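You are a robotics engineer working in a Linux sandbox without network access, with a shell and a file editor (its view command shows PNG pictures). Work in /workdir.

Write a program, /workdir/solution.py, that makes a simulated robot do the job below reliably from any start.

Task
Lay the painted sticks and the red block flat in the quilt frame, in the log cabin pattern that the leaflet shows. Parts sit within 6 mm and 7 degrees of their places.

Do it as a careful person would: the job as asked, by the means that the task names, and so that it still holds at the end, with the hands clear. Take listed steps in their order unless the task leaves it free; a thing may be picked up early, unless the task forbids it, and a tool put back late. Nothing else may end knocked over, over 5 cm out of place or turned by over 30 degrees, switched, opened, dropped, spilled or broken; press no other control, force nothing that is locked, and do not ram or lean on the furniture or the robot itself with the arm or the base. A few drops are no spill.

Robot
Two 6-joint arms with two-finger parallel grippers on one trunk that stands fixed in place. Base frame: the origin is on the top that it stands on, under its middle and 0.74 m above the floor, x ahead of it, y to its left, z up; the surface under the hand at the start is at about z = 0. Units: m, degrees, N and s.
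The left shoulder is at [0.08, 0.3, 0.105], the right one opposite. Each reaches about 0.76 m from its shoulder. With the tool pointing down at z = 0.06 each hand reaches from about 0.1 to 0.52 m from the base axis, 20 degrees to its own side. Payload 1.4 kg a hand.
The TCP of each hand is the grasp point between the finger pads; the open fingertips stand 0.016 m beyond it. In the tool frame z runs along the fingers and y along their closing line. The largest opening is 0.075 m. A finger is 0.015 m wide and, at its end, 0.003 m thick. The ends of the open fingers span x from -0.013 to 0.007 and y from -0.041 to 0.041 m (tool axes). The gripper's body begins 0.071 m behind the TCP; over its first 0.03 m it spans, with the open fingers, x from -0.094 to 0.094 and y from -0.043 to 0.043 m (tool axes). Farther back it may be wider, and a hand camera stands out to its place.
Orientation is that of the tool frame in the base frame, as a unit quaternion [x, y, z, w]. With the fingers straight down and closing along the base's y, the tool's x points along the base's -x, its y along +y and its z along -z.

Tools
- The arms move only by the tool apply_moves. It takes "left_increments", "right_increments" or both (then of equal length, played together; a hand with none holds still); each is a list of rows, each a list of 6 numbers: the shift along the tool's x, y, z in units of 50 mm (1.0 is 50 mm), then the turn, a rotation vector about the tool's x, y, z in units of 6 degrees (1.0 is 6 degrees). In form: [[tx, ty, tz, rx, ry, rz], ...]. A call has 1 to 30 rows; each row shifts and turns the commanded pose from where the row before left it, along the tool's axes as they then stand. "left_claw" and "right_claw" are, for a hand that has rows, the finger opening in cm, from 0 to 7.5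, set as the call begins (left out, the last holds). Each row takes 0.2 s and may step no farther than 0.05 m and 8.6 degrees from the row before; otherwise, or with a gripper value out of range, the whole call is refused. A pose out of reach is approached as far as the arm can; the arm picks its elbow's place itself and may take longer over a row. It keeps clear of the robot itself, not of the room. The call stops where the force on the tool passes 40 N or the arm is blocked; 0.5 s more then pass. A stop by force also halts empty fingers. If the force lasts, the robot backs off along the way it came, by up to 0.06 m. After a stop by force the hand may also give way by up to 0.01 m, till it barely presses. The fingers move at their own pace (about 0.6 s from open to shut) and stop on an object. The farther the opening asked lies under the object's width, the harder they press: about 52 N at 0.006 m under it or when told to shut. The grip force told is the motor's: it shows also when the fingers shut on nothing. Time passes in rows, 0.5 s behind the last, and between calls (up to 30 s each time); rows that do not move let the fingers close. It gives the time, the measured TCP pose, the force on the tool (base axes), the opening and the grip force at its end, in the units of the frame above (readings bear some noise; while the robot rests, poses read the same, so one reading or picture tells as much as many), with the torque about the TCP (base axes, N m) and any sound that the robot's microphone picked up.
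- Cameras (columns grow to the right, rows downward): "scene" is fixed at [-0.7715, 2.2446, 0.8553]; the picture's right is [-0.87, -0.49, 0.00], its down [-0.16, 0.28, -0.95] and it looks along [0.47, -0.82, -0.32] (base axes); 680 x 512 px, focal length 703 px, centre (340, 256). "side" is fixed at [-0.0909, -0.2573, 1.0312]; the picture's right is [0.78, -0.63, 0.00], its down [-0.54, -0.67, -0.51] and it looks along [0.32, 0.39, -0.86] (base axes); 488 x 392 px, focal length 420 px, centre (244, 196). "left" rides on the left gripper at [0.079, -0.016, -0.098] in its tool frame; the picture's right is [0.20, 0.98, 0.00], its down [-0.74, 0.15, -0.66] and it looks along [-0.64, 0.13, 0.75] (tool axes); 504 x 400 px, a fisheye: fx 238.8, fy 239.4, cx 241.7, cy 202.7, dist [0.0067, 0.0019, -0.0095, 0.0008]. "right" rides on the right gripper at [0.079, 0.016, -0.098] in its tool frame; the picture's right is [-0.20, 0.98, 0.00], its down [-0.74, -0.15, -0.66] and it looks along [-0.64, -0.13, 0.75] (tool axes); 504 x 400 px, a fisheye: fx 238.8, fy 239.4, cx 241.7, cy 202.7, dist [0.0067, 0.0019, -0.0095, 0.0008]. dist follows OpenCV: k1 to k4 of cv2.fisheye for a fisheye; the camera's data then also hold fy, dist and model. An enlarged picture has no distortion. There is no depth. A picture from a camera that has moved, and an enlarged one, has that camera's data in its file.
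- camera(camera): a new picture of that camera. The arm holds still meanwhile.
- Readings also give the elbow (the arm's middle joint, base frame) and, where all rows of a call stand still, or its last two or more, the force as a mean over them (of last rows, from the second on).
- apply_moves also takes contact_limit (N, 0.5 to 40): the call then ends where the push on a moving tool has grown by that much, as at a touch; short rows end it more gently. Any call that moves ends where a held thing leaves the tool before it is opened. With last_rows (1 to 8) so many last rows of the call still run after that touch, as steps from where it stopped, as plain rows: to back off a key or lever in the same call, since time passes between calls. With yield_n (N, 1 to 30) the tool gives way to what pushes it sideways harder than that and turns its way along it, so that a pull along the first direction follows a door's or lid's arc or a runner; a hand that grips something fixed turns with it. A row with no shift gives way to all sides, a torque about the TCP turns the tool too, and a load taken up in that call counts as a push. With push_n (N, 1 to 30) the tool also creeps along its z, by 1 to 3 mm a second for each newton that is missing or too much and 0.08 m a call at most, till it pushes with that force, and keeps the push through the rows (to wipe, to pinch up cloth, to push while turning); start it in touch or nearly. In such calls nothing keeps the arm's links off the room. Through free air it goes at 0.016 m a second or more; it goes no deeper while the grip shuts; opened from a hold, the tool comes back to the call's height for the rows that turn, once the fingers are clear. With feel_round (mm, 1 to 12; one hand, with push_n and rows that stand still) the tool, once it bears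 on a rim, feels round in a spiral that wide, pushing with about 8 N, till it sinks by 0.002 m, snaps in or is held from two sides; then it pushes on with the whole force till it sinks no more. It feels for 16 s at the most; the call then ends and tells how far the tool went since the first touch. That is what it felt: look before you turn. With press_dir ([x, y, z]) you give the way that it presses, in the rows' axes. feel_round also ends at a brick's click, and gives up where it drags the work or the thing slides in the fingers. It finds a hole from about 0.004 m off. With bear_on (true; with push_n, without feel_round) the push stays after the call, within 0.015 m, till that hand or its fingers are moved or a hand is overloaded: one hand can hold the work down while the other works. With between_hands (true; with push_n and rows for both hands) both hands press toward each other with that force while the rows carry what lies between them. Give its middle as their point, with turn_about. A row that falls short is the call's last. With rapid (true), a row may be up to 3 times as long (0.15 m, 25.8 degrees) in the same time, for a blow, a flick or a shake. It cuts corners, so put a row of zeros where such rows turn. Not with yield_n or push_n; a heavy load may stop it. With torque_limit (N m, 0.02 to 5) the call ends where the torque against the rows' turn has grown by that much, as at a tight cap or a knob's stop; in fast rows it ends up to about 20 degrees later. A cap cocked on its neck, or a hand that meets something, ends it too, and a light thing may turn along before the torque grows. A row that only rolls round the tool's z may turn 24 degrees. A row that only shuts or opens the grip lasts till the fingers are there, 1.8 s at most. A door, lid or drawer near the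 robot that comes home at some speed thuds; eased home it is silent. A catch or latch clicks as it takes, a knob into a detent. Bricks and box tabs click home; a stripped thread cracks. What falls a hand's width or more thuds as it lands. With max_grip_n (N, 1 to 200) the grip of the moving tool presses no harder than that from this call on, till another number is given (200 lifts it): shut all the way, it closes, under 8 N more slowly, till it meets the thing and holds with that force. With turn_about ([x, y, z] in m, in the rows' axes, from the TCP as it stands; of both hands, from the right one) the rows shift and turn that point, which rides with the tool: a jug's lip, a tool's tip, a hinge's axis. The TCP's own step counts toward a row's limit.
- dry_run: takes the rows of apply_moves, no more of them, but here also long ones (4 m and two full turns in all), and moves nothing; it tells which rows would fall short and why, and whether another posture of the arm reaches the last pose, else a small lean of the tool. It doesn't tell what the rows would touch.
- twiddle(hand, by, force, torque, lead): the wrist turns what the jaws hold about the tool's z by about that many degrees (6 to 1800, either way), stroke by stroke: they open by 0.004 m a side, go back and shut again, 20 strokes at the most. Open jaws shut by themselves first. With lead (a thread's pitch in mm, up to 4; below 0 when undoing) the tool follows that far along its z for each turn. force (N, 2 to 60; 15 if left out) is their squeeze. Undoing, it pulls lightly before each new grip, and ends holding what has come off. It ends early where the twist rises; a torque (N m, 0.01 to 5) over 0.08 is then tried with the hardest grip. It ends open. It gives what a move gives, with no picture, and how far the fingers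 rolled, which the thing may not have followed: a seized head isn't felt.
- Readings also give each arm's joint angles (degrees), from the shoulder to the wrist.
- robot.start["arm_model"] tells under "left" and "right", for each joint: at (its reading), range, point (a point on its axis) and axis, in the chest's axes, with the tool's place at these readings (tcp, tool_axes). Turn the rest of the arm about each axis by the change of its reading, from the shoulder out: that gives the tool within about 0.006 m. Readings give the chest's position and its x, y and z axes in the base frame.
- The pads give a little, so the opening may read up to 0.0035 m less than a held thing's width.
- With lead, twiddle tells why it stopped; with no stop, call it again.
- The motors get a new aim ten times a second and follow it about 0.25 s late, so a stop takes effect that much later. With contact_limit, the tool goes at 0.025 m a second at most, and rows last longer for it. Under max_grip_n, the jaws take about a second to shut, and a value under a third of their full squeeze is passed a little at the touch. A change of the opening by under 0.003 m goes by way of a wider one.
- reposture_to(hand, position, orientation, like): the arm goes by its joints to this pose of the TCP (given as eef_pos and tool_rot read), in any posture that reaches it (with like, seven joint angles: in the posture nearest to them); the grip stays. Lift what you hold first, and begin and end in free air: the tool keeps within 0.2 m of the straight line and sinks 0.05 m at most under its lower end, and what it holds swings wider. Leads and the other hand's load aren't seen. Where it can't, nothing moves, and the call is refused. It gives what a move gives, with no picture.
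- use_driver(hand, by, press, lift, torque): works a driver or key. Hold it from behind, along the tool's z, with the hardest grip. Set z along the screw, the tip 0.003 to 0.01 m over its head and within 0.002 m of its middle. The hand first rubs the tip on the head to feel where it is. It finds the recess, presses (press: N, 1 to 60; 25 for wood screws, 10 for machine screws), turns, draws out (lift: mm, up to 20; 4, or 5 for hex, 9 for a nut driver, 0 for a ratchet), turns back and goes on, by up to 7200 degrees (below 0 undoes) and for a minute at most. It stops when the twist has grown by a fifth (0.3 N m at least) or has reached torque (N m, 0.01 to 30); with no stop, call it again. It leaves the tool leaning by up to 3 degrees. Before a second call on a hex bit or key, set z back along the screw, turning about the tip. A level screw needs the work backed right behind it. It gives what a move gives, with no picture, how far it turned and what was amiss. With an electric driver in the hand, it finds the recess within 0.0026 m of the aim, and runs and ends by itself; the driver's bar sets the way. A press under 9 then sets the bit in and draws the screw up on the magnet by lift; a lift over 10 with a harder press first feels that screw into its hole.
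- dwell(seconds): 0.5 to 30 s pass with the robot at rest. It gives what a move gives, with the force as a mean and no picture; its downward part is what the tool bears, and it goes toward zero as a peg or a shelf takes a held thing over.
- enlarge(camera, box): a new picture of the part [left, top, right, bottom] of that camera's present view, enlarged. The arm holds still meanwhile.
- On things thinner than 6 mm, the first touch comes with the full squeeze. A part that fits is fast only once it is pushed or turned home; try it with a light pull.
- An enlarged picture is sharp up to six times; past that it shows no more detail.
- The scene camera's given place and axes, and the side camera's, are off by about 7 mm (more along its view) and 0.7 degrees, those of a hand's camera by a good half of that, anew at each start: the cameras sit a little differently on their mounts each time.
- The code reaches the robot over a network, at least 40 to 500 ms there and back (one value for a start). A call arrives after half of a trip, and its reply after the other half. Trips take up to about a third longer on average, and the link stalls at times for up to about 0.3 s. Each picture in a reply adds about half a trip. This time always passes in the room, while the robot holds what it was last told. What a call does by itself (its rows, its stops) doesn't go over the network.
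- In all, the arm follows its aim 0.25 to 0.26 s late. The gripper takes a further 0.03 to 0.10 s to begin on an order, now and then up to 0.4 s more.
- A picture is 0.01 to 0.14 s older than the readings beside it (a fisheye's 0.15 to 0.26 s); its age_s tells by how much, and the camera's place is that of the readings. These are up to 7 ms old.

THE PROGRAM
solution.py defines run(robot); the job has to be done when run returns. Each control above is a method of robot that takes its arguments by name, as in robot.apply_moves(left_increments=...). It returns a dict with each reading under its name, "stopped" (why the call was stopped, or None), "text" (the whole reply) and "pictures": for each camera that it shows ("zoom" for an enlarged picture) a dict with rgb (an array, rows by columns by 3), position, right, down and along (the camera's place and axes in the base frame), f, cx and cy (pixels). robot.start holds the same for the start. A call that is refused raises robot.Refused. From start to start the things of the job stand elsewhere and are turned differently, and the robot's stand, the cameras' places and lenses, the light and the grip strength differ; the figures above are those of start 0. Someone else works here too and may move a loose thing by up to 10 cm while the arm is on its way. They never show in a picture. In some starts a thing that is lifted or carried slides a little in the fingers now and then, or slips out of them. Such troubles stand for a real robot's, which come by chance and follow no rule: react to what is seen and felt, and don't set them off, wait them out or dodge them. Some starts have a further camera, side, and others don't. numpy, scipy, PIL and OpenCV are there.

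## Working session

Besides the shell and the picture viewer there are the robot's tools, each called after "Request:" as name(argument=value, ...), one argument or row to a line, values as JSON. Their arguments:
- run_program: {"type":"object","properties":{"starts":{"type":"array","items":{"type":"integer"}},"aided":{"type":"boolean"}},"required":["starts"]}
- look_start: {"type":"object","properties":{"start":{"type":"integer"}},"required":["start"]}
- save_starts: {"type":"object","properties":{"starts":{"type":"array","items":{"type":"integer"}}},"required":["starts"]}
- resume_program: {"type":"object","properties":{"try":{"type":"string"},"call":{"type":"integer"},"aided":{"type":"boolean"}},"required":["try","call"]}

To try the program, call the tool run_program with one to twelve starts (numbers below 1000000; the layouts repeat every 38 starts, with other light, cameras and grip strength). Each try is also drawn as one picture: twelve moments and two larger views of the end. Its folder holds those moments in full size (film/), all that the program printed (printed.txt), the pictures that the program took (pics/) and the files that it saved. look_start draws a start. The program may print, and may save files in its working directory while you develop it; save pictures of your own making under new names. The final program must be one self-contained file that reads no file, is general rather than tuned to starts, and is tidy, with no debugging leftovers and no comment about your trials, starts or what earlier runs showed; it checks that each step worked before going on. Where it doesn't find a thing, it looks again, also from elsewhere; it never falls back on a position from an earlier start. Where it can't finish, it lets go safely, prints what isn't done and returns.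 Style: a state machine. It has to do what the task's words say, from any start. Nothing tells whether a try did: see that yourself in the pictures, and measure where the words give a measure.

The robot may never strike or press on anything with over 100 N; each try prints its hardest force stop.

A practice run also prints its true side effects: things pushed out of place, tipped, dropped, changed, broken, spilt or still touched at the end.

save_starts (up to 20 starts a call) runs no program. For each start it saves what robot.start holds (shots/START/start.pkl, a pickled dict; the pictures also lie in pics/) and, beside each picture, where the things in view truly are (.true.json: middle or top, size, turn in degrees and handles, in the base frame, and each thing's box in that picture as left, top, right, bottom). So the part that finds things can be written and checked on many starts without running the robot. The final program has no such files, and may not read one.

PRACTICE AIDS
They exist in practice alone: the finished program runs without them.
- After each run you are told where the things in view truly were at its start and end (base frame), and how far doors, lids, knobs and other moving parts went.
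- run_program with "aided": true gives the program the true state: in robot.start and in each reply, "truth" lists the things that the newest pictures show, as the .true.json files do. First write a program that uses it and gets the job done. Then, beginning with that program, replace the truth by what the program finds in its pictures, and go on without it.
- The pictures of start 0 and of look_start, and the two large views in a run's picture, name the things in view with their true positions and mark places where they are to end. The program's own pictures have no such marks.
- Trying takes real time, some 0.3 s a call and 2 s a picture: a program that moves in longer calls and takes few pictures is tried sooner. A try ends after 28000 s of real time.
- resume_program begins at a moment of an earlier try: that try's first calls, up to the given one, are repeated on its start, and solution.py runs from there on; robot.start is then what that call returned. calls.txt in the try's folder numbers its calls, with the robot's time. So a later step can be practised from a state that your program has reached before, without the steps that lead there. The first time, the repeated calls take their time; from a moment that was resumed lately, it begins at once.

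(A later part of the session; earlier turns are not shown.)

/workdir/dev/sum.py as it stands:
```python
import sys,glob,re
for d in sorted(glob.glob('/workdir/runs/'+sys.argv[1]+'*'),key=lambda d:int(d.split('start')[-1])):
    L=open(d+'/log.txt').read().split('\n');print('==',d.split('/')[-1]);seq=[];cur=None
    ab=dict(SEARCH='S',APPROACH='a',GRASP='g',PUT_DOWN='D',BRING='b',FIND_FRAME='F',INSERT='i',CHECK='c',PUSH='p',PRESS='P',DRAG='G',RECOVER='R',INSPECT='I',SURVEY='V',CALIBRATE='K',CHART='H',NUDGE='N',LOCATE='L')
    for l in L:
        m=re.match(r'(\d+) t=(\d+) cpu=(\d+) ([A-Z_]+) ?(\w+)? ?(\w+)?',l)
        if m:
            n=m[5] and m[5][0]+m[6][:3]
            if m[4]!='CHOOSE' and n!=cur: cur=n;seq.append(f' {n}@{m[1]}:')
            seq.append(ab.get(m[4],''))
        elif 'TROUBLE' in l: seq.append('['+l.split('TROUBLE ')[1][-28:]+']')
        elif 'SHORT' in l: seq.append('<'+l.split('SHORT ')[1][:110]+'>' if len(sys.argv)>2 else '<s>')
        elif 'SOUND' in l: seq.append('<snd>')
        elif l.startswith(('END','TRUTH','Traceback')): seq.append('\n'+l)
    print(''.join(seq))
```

```bash
cd /workdir; python dev/sum.py 018 v
```

```text
== 018_start0
VKH lbla@92:agbicpc sbla@132:agDagbicpc lwhi@187:agbicpc swhi@219:agbicpc lblu@256:agbicpc sblu@302:agbicpc lbei@341:agbicpc sbei@374:SGag[ arm stays 4 mm off its mark]RagDagbicpc lpur@449:agDagbicpc spur@499:agbi[frame does not show below it]Rbi[frame does not show below it]Rbi[frame does not show below it]RDagbi[frame does not show below it]Rbi[frame does not show below it]Rbi[frame does not show below it]RDagbi[frame does not show below it]R
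END 592 1138.8 laid 9 troubles 8
TRUTH n 15 worst mm/deg/tilt [599.7  89.    7. ]
== 018_start7
VKH lbla@94:agDagbicpc sbla@143:agbi[it did not go down]Rbicpc lwhi@202:agbicpc swhi@234:agbicpc lblu@267:agDagbicpc sblu@316:agDagbi[ arm stays 6 mm off its mark]Rbicpc lbei@373:agbicpc sbei@408:ag[ arm stays 5 mm off its mark]Rag[ arm stays 5 mm off its mark]Ragbicpc lpur@464:agbicpc spur@497:agDagbicpc lpin@546:agbi[frame does not show below it]Rbicpc spin@585:agDagbicpc ltea@632:agDagbi[frame does not show below it]Rbi[frame does not show below it]Rbi[frame does not show below it]RDagbi[frame does not show below it]
END 694 1335.7 laid 12 troubles 9
TRUTH n 15 worst mm/deg/tilt [495.2  83.    7. ]
== 018_start9
VKH lbla@92:agDagbicpc sbla@139:aagbicpc lwhi@181:agDagbicpc swhi@229:agbicpcpc lblu@266:agDagbicpc sblu@316:agbicpc lbei@353:agbicpc sbei@385:agbicpc lpur@414:agDagbicpc spur@465:agbicpc lpin@502:agDagbicpc spin@552:agbicpcpc ltea@597:aagbi[frame does not show below it]Rbi[ arm stays 3 mm off its mark]Rbi[frame does not show below it]RDagbicpc stea@678:agbicpc lyel@708:aagDagbi[frame does not show below it]Rbi[frame does not show below it]Rbi[frame does not show below it]RDagbi[frame does not show below it]Rbi[frame does not show below it]Rbi[frame does not show below it]
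END 782 1818.5 laid 14 troubles 9
TRUTH n 15 worst mm/deg/tilt [398.  18.  10.]
== 018_start12
VKH lbla@93:ag[ngers came down on something]Ragbicpc sbla@147:agDagbicpc lwhi@202:agbi[frame does not show below it]Rbicpc swhi@244:agbicpc lblu@274:ag[ arm stays 4 mm off its mark]Ragbicpc sblu@322:agbicpc lbei@365:agbicpc sbei@402:agbicpc lpur@440:agbicpc spur@476:agbicpc lpin@515:GGag[ngers came down on something]RagDagbicagbicpc spin@627:agDagbi[frame does not show below it]Rbi[frame does not show below it]Rbi[frame does not show below it]RDagbi[frame does not show below it]Rbi[frame does not show below it]
END 703 1267.7 laid 11 troubles 9
TRUTH n 15 worst mm/deg/tilt [414.3  53.    7. ]
```

```bash
cd /workdir; grep -h -B3 "does not show below" runs/018_start*/log.txt | grep "fit frame" | cut -c20-100 | head -30; for s in 0 7 9 12; do grep -h -B7 "off its mark\|came down on" runs/018_start$s/log.txt | grep -v "look\|fit" | sed 's/ cpu=[0-9]*//;s/  */ /g' | cut -c1-120; done | head -75
```

```text
t frame d [ 0.6  1.   0.2 -0.4 -0.2 -0.1] 13.4/22.6 WEAK str 0.8
t frame d [-0.2 -0.2  0.5 -0.4  0.  -0.3] 12.8/21.9 WEAK str 0.7
t frame d [ 0.   1.1  0.1 -0.5 -0.4 -0.7] 14.2/22.3 WEAK str 1.0
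t frame d [-1.  -0.   0.5 -0.5  0.3  0.2] 12.6/22.0 WEAK str 1.1
t frame d [ 1.3  0.3  0.4 -0.3 -0.  -0.1] 12.3/21.2 WEAK str 0.7
t frame d [-0.2  0.6  0.2 -0.3  0.  -0.1] 12.0/21.0 WEAK str 0.7
t frame d [ 0.2  1.2  0.  -0.4 -0.1  0.3] 13.3/21.3 WEAK str 0.8
t frame d [-1.4 -0.7  0.2  0.2 -0.1 -0.1] 5.7/9.0 WEAK str 0.4
t frame d [ 0.2 -0.1  1.4  0.1 -0.5 -0.2] 12.2/20.2 WEAK str 1.0
t frame d [-0.2 -0.5  1.1 -0.1 -0.6 -0.6] 13.3/20.5 WEAK str 1.1
t frame d [ 0.7 -0.2  1.2  0.2 -0.4  0.1] 10.9/19.1 WEAK str 0.7
t frame d [ 0.4 -0.   1.4  0.4 -0.3  0.2] 8.9/14.9 WEAK str 0.9
t frame d [-0.9  0.3  1.7 -0.1 -0.6 -0.5] 9.2/16.5 WEAK str 1.3
t frame d [ 0.6  0.2  1.   0.  -0.1 -0.1] 12.9/19.9 WEAK str 0.5
t frame d [-0.5 -1.   0.2  0.6 -0.5 -0.3] 14.3/22.8 WEAK str 1.3
t frame d [-0.5  0.3  0.8  0.6 -0.6 -0.2] 14.2/22.0 WEAK str 1.3
t frame d [-0.8 -1.8  0.2  0.5 -0.5 -0.4] 13.7/22.5 WEAK str 0.9
t frame d [-0.9 -0.8  0.4  0.7 -0.6 -0.1] 11.7/20.7 WEAK str 1.5
t frame d [-1.   1.3  0.5  0.5 -0.8  0.4] 13.0/20.6 WEAK str 1.5
t frame d [-0.1  0.5  0.5  0.6 -0.9  0.1] 12.6/20.0 WEAK str 1.8
t frame d [-1.   0.7  0.8 -0.3 -0.2 -0.3] 13.4/21.9 WEAK str 0.6
t frame d [ 0.   1.   0.1 -0.4 -0.2 -0. ] 13.6/22.3 WEAK str 0.8
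t frame d [-0.2  0.5  0.1 -0.4 -0.3  0. ] 13.2/22.3 WEAK str 0.8
t frame d [-0.   0.   0.4 -0.6 -0.3  0.3] 14.0/22.5 WEAK str 1.2
t frame d [-0.2 -0.6  0.2 -0.5 -0.2 -0.3] 13.5/22.5 WEAK str 0.9
t frame d [-0.4  1.3  0.4 -0.6 -0.2 -0.1] 13.8/22.5 WEAK str 1.2
 DEV 394 [ 0.2 -0.9 1. -0.2 0.5 -0.2] q [ 64.8 52.3 35.4 67.2 21.9 -109.9]
 anchor 395 resync
396 t=800 GRASP short beige stick 
 go 398 settle miss [-0.3 1.3 3.9] F [-3.3, -8.4, -1.2]
 go 399 settle miss [-1.2 1.1 2.3] F [-0.1, 0.1, 1.8]
 go 400 settle miss [-1.1 -0.6 -3.3] F [-0.9, -0.5, 0.2]
 TROUBLE the left arm stays 4 mm off its mark
 way ((1, 0), np.float64(0.026000000000000002))
 go 344 settle miss [0.9 1.3 1.2] F [0.4, -0.1, 2.0]
 go 345 settle miss [ 0.5 1.6 -0.7] F [-1.7, 5.2, -0.4]
 go 346 settle miss [ 3. -2.6 3.9] F [4.5, -3.5, 1.1]
 TROUBLE the left arm stays 6 mm off its mark
--
 DEV 414 [-0.1 1.4 -2. 1.3 -0.3 -0.1] q [67.5 53. 29.7 81.4 0.7 -4. ]
 go 414 settle miss [ 1.7 -1.5 1.6] F [-2.1, -5.2, -1.2]
 anchor 415 resync
 DEV 416 [ 0.2 1.2 -1.2 0.7 0. 0.5] q [67.8 53.2 28.9 81.9 0.7 -3.8]
 go 416 settle miss [ 0. -0.4 3.2] F [-3.2, -9.1, -1.8]
 anchor 417 resync
 go 418 settle miss [ 1.4 -0.3 4.3] F [-2.2, -4.8, 0.0]
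 TROUBLE the right arm stays 5 mm off its mark
--
 DEV 424 [-0.1 1.1 -0.9 0.4 0.4 -0.5] q [67.6 49.7 33.1 78.3 0.8 -3.6]
 anchor 425 resync
 DEV 426 [ 0.1 1.1 -1.2 0.8 0.2 -0.2] q [67.9 53.2 29. 81.8 0.7 -3.9]
 go 426 settle miss [-2.8 1.1 2.9] F [-3.7, -8.2, -3.0]
 anchor 427 resync
 go 428 settle miss [-1.3 -0.5 1.4] F [-3.6, -8.2, -2.4]
 go 429 settle miss [-1. 3.1 3.3] F [-2.6, -5.9, -0.8]
 TROUBLE the right arm stays 5 mm off its mark
 go 625 settle miss [ 1.1 -2. -2.2] F [3.7, 4.7, 1.6]
 go 626 settle miss [1.9 1.2 0.9] F [-0.3, -3.0, -1.7]
 go 627 settle miss [ 0.6 -1.6 -3. ] F [4.1, 5.4, 0.7]
 TROUBLE the right arm stays 3 mm off its mark
 anchor 98 resync
99 t=251 GRASP long black stick 
 go 101 settle miss [0.1 0.1 3.1] F [-2.4, 2.0, 0.2]
 go 102 settle miss [-0.7 -0.6 2.5] F [-4.3, 3.9, -1.4]
 go 103 settle miss [1. 0.4 1.9] F [-2.1, 1.9, 0.8]
 go 104 grasp miss [ 1.2 -1.1 3.7] F [2.7, -3.1, 1.8]
 TROUBLE the fingers came down on something
--
274 t=552 PLAN long blue stick 
275 t=552 APPROACH long blue stick at [402.5 -79.4 13.3] yaw -1 left direct grasp [-20.8 0. 15.5] z [0.26, 0.0, -0.97] o
277 t=556 GRASP long blue stick 
 go 279 settle miss [0.7 0.8 1.8] F [-5.6, 7.3, -1.9]
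 go 280 settle miss [ 0.8 -1.2 0.5] F [-1.9, 2.6, 1.1]
 go 281 settle miss [-1.2 3. -1.8] F [3.5, -4.7, 1.3]
 TROUBLE the left arm stays 4 mm off its mark
--
538 t=991 APPROACH long pink stick at [557.6 673.8 10.5] yaw 94 left RELAY grasp [-8.3 6.5 16.3] z [0.52, -0.4, -0.75] o
540 t=995 GRASP long pink stick 
 go 542 settle miss [1. 2. 3.9] F [-7.3, -5.2, -1.1]
 go 543 settle miss [-2.7 -0.4 -3.8] F [-3.5, -2.2, 0.6]
 go 544 settle miss [-0.5 0.8 2.2] F [-7.3, -4.8, -1.3]
 go 545 grasp miss [-0.5 2.4 4.9] F [3.1, 2.6, 1.0]
 TROUBLE the fingers came down on something
```

```bash
cd /workdir; ls; ls src dev runs | head -100; wc -l src/*.py
```

```text
dev
pics
runs
shots
solution.py
src
start0
v
dev:
__pycache__
build.sh
cal.pkl
cal_true.pkl
cal_true2.pkl
cam.py
cams.pkl
devkit.py
dist.py
fit0.py
kin.py
lay.pkl
lg.sh
lib.py
mont.py
obs.pkl
ofs.py
probe_control.py
quilt.py
show.py
sol_dev.py
sub.py
sum.py
summ.py
t1.py
t10.py
t11.py
t12.py
t13.py
t14.py
t15.py
t16.py
t17.py
t18.py
t19.py
t2.py
t20.py
t21.py
t22.py
t23.py
t24.py
t25.py
t26.py
t27.py
t28.py
t29.py
t3.py
t30.py
t31.py
t32.py
t33.py
t4.py
t5.py
t6.py
t7.py
t8.py
t9.py

runs:
003_start3
004_start9
005_start13
005_start7
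005_start9
006_start9
007_start0
008_start0
008_start1
008_start11
008_start12
008_start14
008_start18
008_start2
008_start22
008_start28
008_start33
008_start37
008_start7
009_start1
009_start13
009_start7
009_start9
010_start0
011_start0
012_start5
013_start5
014_start5
015_start5
015_start7
015_start9
016_start13
016_start5
016_start7
016_start9
017_start9
018_start0
018_start12
018_start7
018_start9
   10 src/p00_head.py
   89 src/p10_geometry.py
   85 src/p20_kinematics.py
  118 src/p30_things.py
  259 src/p40_vision.py
  172 src/p50_calibration.py
  151 src/p60_arm.py
  151 src/p70_world.py
  139 src/p75_scout.py
  246 src/p80_planning.py
  423 src/p90_job.py
 1843 total
```

```bash
cd /workdir; cat src/p00_head.py src/p10_geometry.py src/p20_kinematics.py src/p30_things.py
```

```text
"""Lay the painted sticks and the red block in the quilt frame, in the log cabin pattern."""

import contextlib
import itertools
from dataclasses import dataclass, field

import cv2
import numpy as np
from scipy.spatial.transform import Rotation

# --------------------------------------------------------------------------- geometry

MM = 1e-3
DEG = np.pi / 180


def turn(axis, angle):
    """Rotation(s) about a coordinate axis as 4 x 4 poses."""
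    angle = np.asarray(angle, float)
    out = np.tile(np.eye(4), angle.shape + (1, 1))
    i, j = (axis + 1) % 3, (axis + 2) % 3
    out[..., i, i] = out[..., j, j] = np.cos(angle)
    out[..., j, i] = np.sin(angle)
    out[..., i, j] = -np.sin(angle)
    return out


def shift(x=0.0, y=0.0, z=0.0):
    """Translation(s) as 4 x 4 poses."""
    offset = np.stack(np.broadcast_arrays(x, y, z), -1)
    out = np.tile(np.eye(4), offset.shape[:-1] + (1, 1))
    out[..., :3, 3] = offset
    return out


def make_pose(position, rotation):
    u, _, vt = np.linalg.svd(rotation)
    out = shift(*position)
    out[:3, :3] = u @ vt
    return out


def flat_pose(x, y, yaw, z=0.0):
    return shift(x, y, z) @ turn(2, yaw)


def yaw_of(pose):
    return np.arctan2(pose[..., 1, 0], pose[..., 0, 0])


def wrap(angle, period=2 * np.pi):
    return (angle + period / 2) % period - period / 2


def inv(pose):
    out = np.zeros_like(pose)
    out[..., :3, :3] = np.swapaxes(pose[..., :3, :3], -1, -2)
    out[..., :3, 3:] = -out[..., :3, :3] @ pose[..., :3, 3:]
    out[..., 3, 3] = 1.0
    return out


def from_vector(vector):
    """Pose(s) of a shift and a rotation vector."""
    vector = np.array(vector, float)
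    out = shift(*np.moveaxis(vector[..., :3], -1, 0))
    rotation = Rotation.from_rotvec(vector[..., 3:].reshape(-1, 3)).as_matrix()
    out[..., :3, :3] = rotation.reshape(out[..., :3, :3].shape)
    return out


def to_vector(pose):
    """Shift and rotation vector of a pose or of a stack of poses."""
    rotation = Rotation.from_matrix(pose[..., :3, :3].reshape(-1, 3, 3)).as_rotvec()
    return np.concatenate([pose[..., :3, 3], rotation.reshape(pose.shape[:-2] + (3,))], -1)


def carry(pose, points):
    """Points (n x 3) under a pose or a stack of poses."""
    return np.asarray(points) @ np.swapaxes(pose[..., :3, :3], -1, -2) + pose[..., None, :3, 3]


def between(start, end, share):
    """The pose that lies a share of the straight way from start to end."""
    return start @ from_vector(share * to_vector(inv(start) @ end))


def grid(*axes):
    """All combinations of the values, one array for each axis."""
    return [values.ravel() for values in np.meshgrid(*axes, indexing="ij")]


def box_corners(half):
    return np.stack(grid(*[(-1, 1)] * 3), -1) * half


DOWN = turn(1, np.pi)


# --------------------------------------------------------------------------- arm model

class Kinematics:
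    """Closed-form model of one arm: azimuth, three pitch joints, sideways tilt and roll."""

    JOINTS = [0, 1, 3, 4, 5, 6]

    def __init__(self, start, hand):
        model = start["arm_model"][hand]
        chest = np.array(start["chest position"])
        points = np.array(model["point"])[self.JOINTS] + chest
        axes = np.array(model["axis"])[self.JOINTS]
        tool = make_pose(model["tcp"] + chest, np.array(model["tool_axes"]).T)
        wrist = points[4] + axes[4] * (axes[4] @ (points[5] - points[4]))
        self.base = points[0, :2]
        self.shoulder = np.linalg.norm(points[1, :2] - self.base), points[1, 2]
        self.links = np.linalg.norm(np.diff([*points[1:4], wrist], axis=0), axis=1)
        self.tcp = tool[:3, :3].T @ (tool[:3, 3] - wrist)
        q = self.inverse(tool)
        self.sign = np.sign((self.axes(q) * axes).sum(1))
        self.zero = q - self.sign * np.array(model["at"])[self.JOINTS] * DEG
        ranges = np.array(model["range"])[self.JOINTS] * DEG
        self.low, self.high = (np.sort(self.zero[:, None] + self.sign[:, None] * ranges) + (6 * DEG, -6 * DEG)).T
        self.low[2] = 12 * DEG

    def frames(self, q):
        """Poses at the shoulder, the elbow, the forearm's end, the wrist and the TCP."""
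        q = np.moveaxis(q, -1, 0)
        shoulder = (shift(*self.base) @ turn(2, q[0])
                    @ shift(self.shoulder[0], 0, self.shoulder[1]) @ turn(1, q[1]))
        elbow = shoulder @ shift(z=self.links[0]) @ turn(1, q[2])
        forearm = elbow @ shift(z=self.links[1]) @ turn(1, q[3])
        wrist = forearm @ shift(z=self.links[2]) @ turn(0, q[4])
        return shoulder, elbow, forearm, wrist, wrist @ turn(2, q[5]) @ shift(*self.tcp)

    def forward(self, q):
        return self.frames(q)[-1]

    def axes(self, q):
        shoulder, _, _, wrist, _ = self.frames(q)
        return np.array([(0, 0, 1)] + [shoulder[:3, 1]] * 3 + [wrist[:3, 0], wrist[:3, 2]])

    def inverse(self, pose):
        """Joint angles with the elbow up; NaN where the pose is out of reach."""
        wrist = pose[..., :3, 3] - pose[..., :3, :3] @ self.tcp
        x, y = wrist[..., 0] - self.base[0], wrist[..., 1] - self.base[1]
        azimuth = np.arctan2(y, x)
        local = turn(2, -azimuth) @ pose
        pitch = np.arctan2(local[..., 0, 2], local[..., 2, 2]) % (2 * np.pi)
        tilt = np.arcsin(np.clip(-local[..., 1, 2], -1, 1))
        roll = np.arctan2(local[..., 1, 0], local[..., 1, 1])
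        upper, lower, last = self.links
        out = np.hypot(x, y) - self.shoulder[0] - last * np.sin(pitch)
        up = wrist[..., 2] - self.shoulder[1] - last * np.cos(pitch)
        cosine = (out ** 2 + up ** 2 - upper ** 2 - lower ** 2) / (2 * upper * lower)
        elbow = np.arccos(np.where(np.abs(cosine) <= 1, cosine, np.nan))
        lift = np.arctan2(out, up) - np.arctan2(lower * np.sin(elbow), upper + lower * cosine)
        return np.stack([azimuth, lift, elbow, pitch - lift - elbow, tilt, roll], -1)

    def room(self, q):
        """The least angle left of the joints' working ranges; negative where there is no solution."""
        return np.nan_to_num(np.minimum(q - self.low, self.high - q).min(-1), nan=-1.0)

    def load(self, q):
        """Rough torque of the arm's own weight about each joint."""
        shoulder, elbow, forearm, wrist, tool = (f[..., :3, :] for f in self.frames(q))
        hand = tool[..., 3] - 0.11 * tool[..., 2] - 0.04 * tool[..., 0]
        masses = [(1.4, (shoulder[..., 3] + elbow[..., 3]) / 2),
                  (1.2, (elbow[..., 3] + forearm[..., 3]) / 2), (0.45, wrist[..., 3]), (1.0, hand)]
        torques = np.zeros(q.shape)
        for k, (frame, axis) in enumerate([(shoulder, 1), (elbow, 1), (forearm, 1), (wrist, 0)]):
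            lever = sum(mass * (centre - frame[..., 3]) for mass, centre in masses[k:])
            torques[..., k + 1] = 9.81 * (lever[..., 0] * frame[..., 1, axis]
                                          - lever[..., 1] * frame[..., 0, axis])
        return torques

    def read(self, reply, hand):
        """Joint angles of a reply, sharpened with its finer TCP position."""
        q = self.zero + self.sign * np.array(reply[f"{hand}_joint angles"])[self.JOINTS] * DEG
        places = self.forward(q + np.vstack([np.zeros(6), 1e-5 * np.eye(6)]))[:, :3, 3]
        slope = (places[1:] - places[0]).T / 1e-5
        miss = np.array(reply[f"{hand}_eef_pos"]) - places[0]
        return q + slope.T @ np.linalg.solve(slope @ slope.T + 0.02 * np.eye(3), miss)


# --------------------------------------------------------------------------- things

# Colours of upward faces, as multiples of the table's grey.
PAINTS = {
    "red": (1.07, 0.23, 0.30), "yellow": (1.42, 1.23, 0.55), "teal": (0.30, 0.95, 1.06),
    "pink": (1.45, 1.06, 1.14), "purple": (0.56, 0.43, 0.75), "beige": (1.25, 1.08, 0.84),
    "blue": (0.58, 0.72, 1.01), "white": (1.40, 1.41, 1.49), "black": (0.25, 0.25, 0.26),
    "brown": (0.86, 0.65, 0.50), "green": (0.84, 0.95, 0.84), "grey": (0.92, 0.92, 0.92),
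}
DARK_PAINTS = ("black",)
SECTION, ROUNDING = 18 * MM, 1.5 * MM
FRAME_OUTER, FRAME_INNER = 106.5 * MM, 90.45 * MM
FRAME_FLOOR, FRAME_TOP = 11.1 * MM, 20 * MM
TRAY_FLOOR, TRAY_TOP, TRAY_RIM = 5 * MM, 14 * MM, 5 * MM
LEAFLET_SLANT = turn(1, -62 * DEG)


class Outline:
    """The edge of a painted rectangle that faces up, as points with outward normals.

    Its edges may be rounded, and with a depth it stands for the silhouette of the box beneath it.
    """

    def __init__(self, half_x, half_y, z, paint, rounding=0.0, depth=0.0, place=np.eye(4)):
        self.half, self.z, self.paint = np.array([half_x, half_y]), z, paint
        self.rounding, self.depth, self.centred = rounding, depth, not place[:3, 3].any()
        points, normals, sides = [], [], []
        for side, (out, along) in enumerate([(half_x, half_y), (half_y, half_x)] * 2):
            steps = np.linspace(-1, 1, int(np.clip(along / (2 * MM), 6, 36))) * (along - 3.2 * MM)
            facing = place @ turn(2, side * np.pi / 2)
            points.append(carry(facing, np.stack(np.broadcast_arrays(out, steps, z), -1)))
            normals += [facing[:3, 0]] * len(steps)
            sides += [side] * len(steps)
        self.points, self.normals, self.sides = np.vstack(points), np.array(normals), np.array(sides)

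    def seen_from(self, eye):
        """Where the edge shows from an eye (or a stack of them) in the thing's axes."""
        ray = eye[..., None, :] - self.points
        angle = np.pi / 2 + np.arctan2((ray * self.normals).sum(-1), ray[..., 2])[..., None]
        angle = np.clip(angle, 0, np.pi if self.depth else 50 * DEG)
        down = self.rounding * (1 - np.cos(angle)) + (self.depth - 2 * self.rounding) * (angle > np.pi / 2)
        return self.points - self.normals * self.rounding * (1 - np.sin(angle)) - down * (0, 0, 1)


@dataclass(eq=False)
class Thing:
    """Something on the table: its outlines, its solid boxes (pose, half sizes) and its pose."""

    name: str
    outlines: list
    boxes: list
    period: float = np.pi
    rest: float = 0.0
    pose: np.ndarray = None

    def solids(self, pose=None):
        pose = self.pose if pose is None else pose
        return [] if pose is None else [(pose @ place, half) for place, half in self.boxes]

    def covers(self, points, pose=None):
        """Which points lie within its extent, seen from above."""
        pose = self.pose if pose is None else pose
        extent = np.max([np.abs(carry(place, box_corners(half))).max(0) for place, half in self.boxes], 0)
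        return (np.abs((points - pose[:3, 3]) @ pose[:3, :3]) < extent)[..., :2].all(-1)


def rim_boxes(half_x, half_y, width, height):
    return [(turn(2, side * np.pi / 2) @ shift(out - width / 2, 0, height / 2),
             np.array([width / 2, along, height / 2]))
            for side, (out, along) in enumerate([(half_x, half_y), (half_y, half_x)] * 2)]


def make_frame(laid=()):
    """The frame, with the parts that lie in their slots as further outlines and boxes."""
    outlines = [Outline(FRAME_OUTER, FRAME_OUTER, FRAME_TOP, "brown")]
    if len(laid) < 4:
        outlines.append(Outline(*[FRAME_INNER - 0.3 * MM] * 2, FRAME_FLOOR + 1 * MM, "beige"))
    outlines += [Outline(*part.half, part.paint, ROUNDING, place=part.slot) for part in laid[-6:]]
    boxes = rim_boxes(FRAME_OUTER, FRAME_OUTER, FRAME_OUTER - FRAME_INNER, FRAME_TOP)
    return Thing("quilt frame", outlines, boxes + [(part.slot, part.half) for part in laid], np.pi / 2)


def make_tray(pose, half):
    return Thing("tray", [], rim_boxes(*half, TRAY_RIM, TRAY_TOP), pose=pose)


def make_leaflet(pose):
    """The leaflet with the room behind it that its stand takes, and a margin."""
    board = LEAFLET_SLANT @ shift(0.15, 0, -0.085), np.array([0.16, 0.217, 0.09])
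    return Thing("leaflet", [], [board], pose=pose)


class Part(Thing):
    """A stick or the block. Its slot is its pose in the frame, with y towards the middle."""

    def __init__(self, name, paint, length, width, slot):
        self.paint, self.slot, self.is_block = paint, slot, length == width
        self.half, self.sightings = np.array([length, width, SECTION]) / 2, []
        outline = Outline(*self.half, paint, ROUNDING, SECTION if paint in DARK_PAINTS else 0.0)
        super().__init__(name, [outline], [(np.eye(4), self.half)],
                         period=np.pi / 2 if self.is_block else np.pi, rest=SECTION / 2)


def make_parts():
    """The leaflet's parts in its order: ring by ring from the outside, the block last."""
    parts, level = [], FRAME_FLOOR + SECTION / 2
    rings = [("black", "white"), ("blue", "beige"), ("purple", "pink"), ("teal", "yellow")]
    for ring, (dark, light) in enumerate(rings):
        span = (10 - 2 * ring) * SECTION
        wall = FRAME_INNER - ring * SECTION
        sides = [("long", dark, 0, 0.0), ("short", dark, 1, -0.5),
                 ("long", light, 1, -0.5), ("short", light, 2, 0.0)]
        for side, (size, paint, shorter, along) in enumerate(sides):
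            slot = turn(2, -(side + 1) * np.pi / 2) @ shift(along * SECTION, SECTION / 2 - wall, level)
            parts.append(Part(f"{size} {paint} stick", paint, span - shorter * SECTION, SECTION, slot))
    return parts + [Part("red block", "red", 2 * SECTION, 2 * SECTION, shift(z=level))]
```

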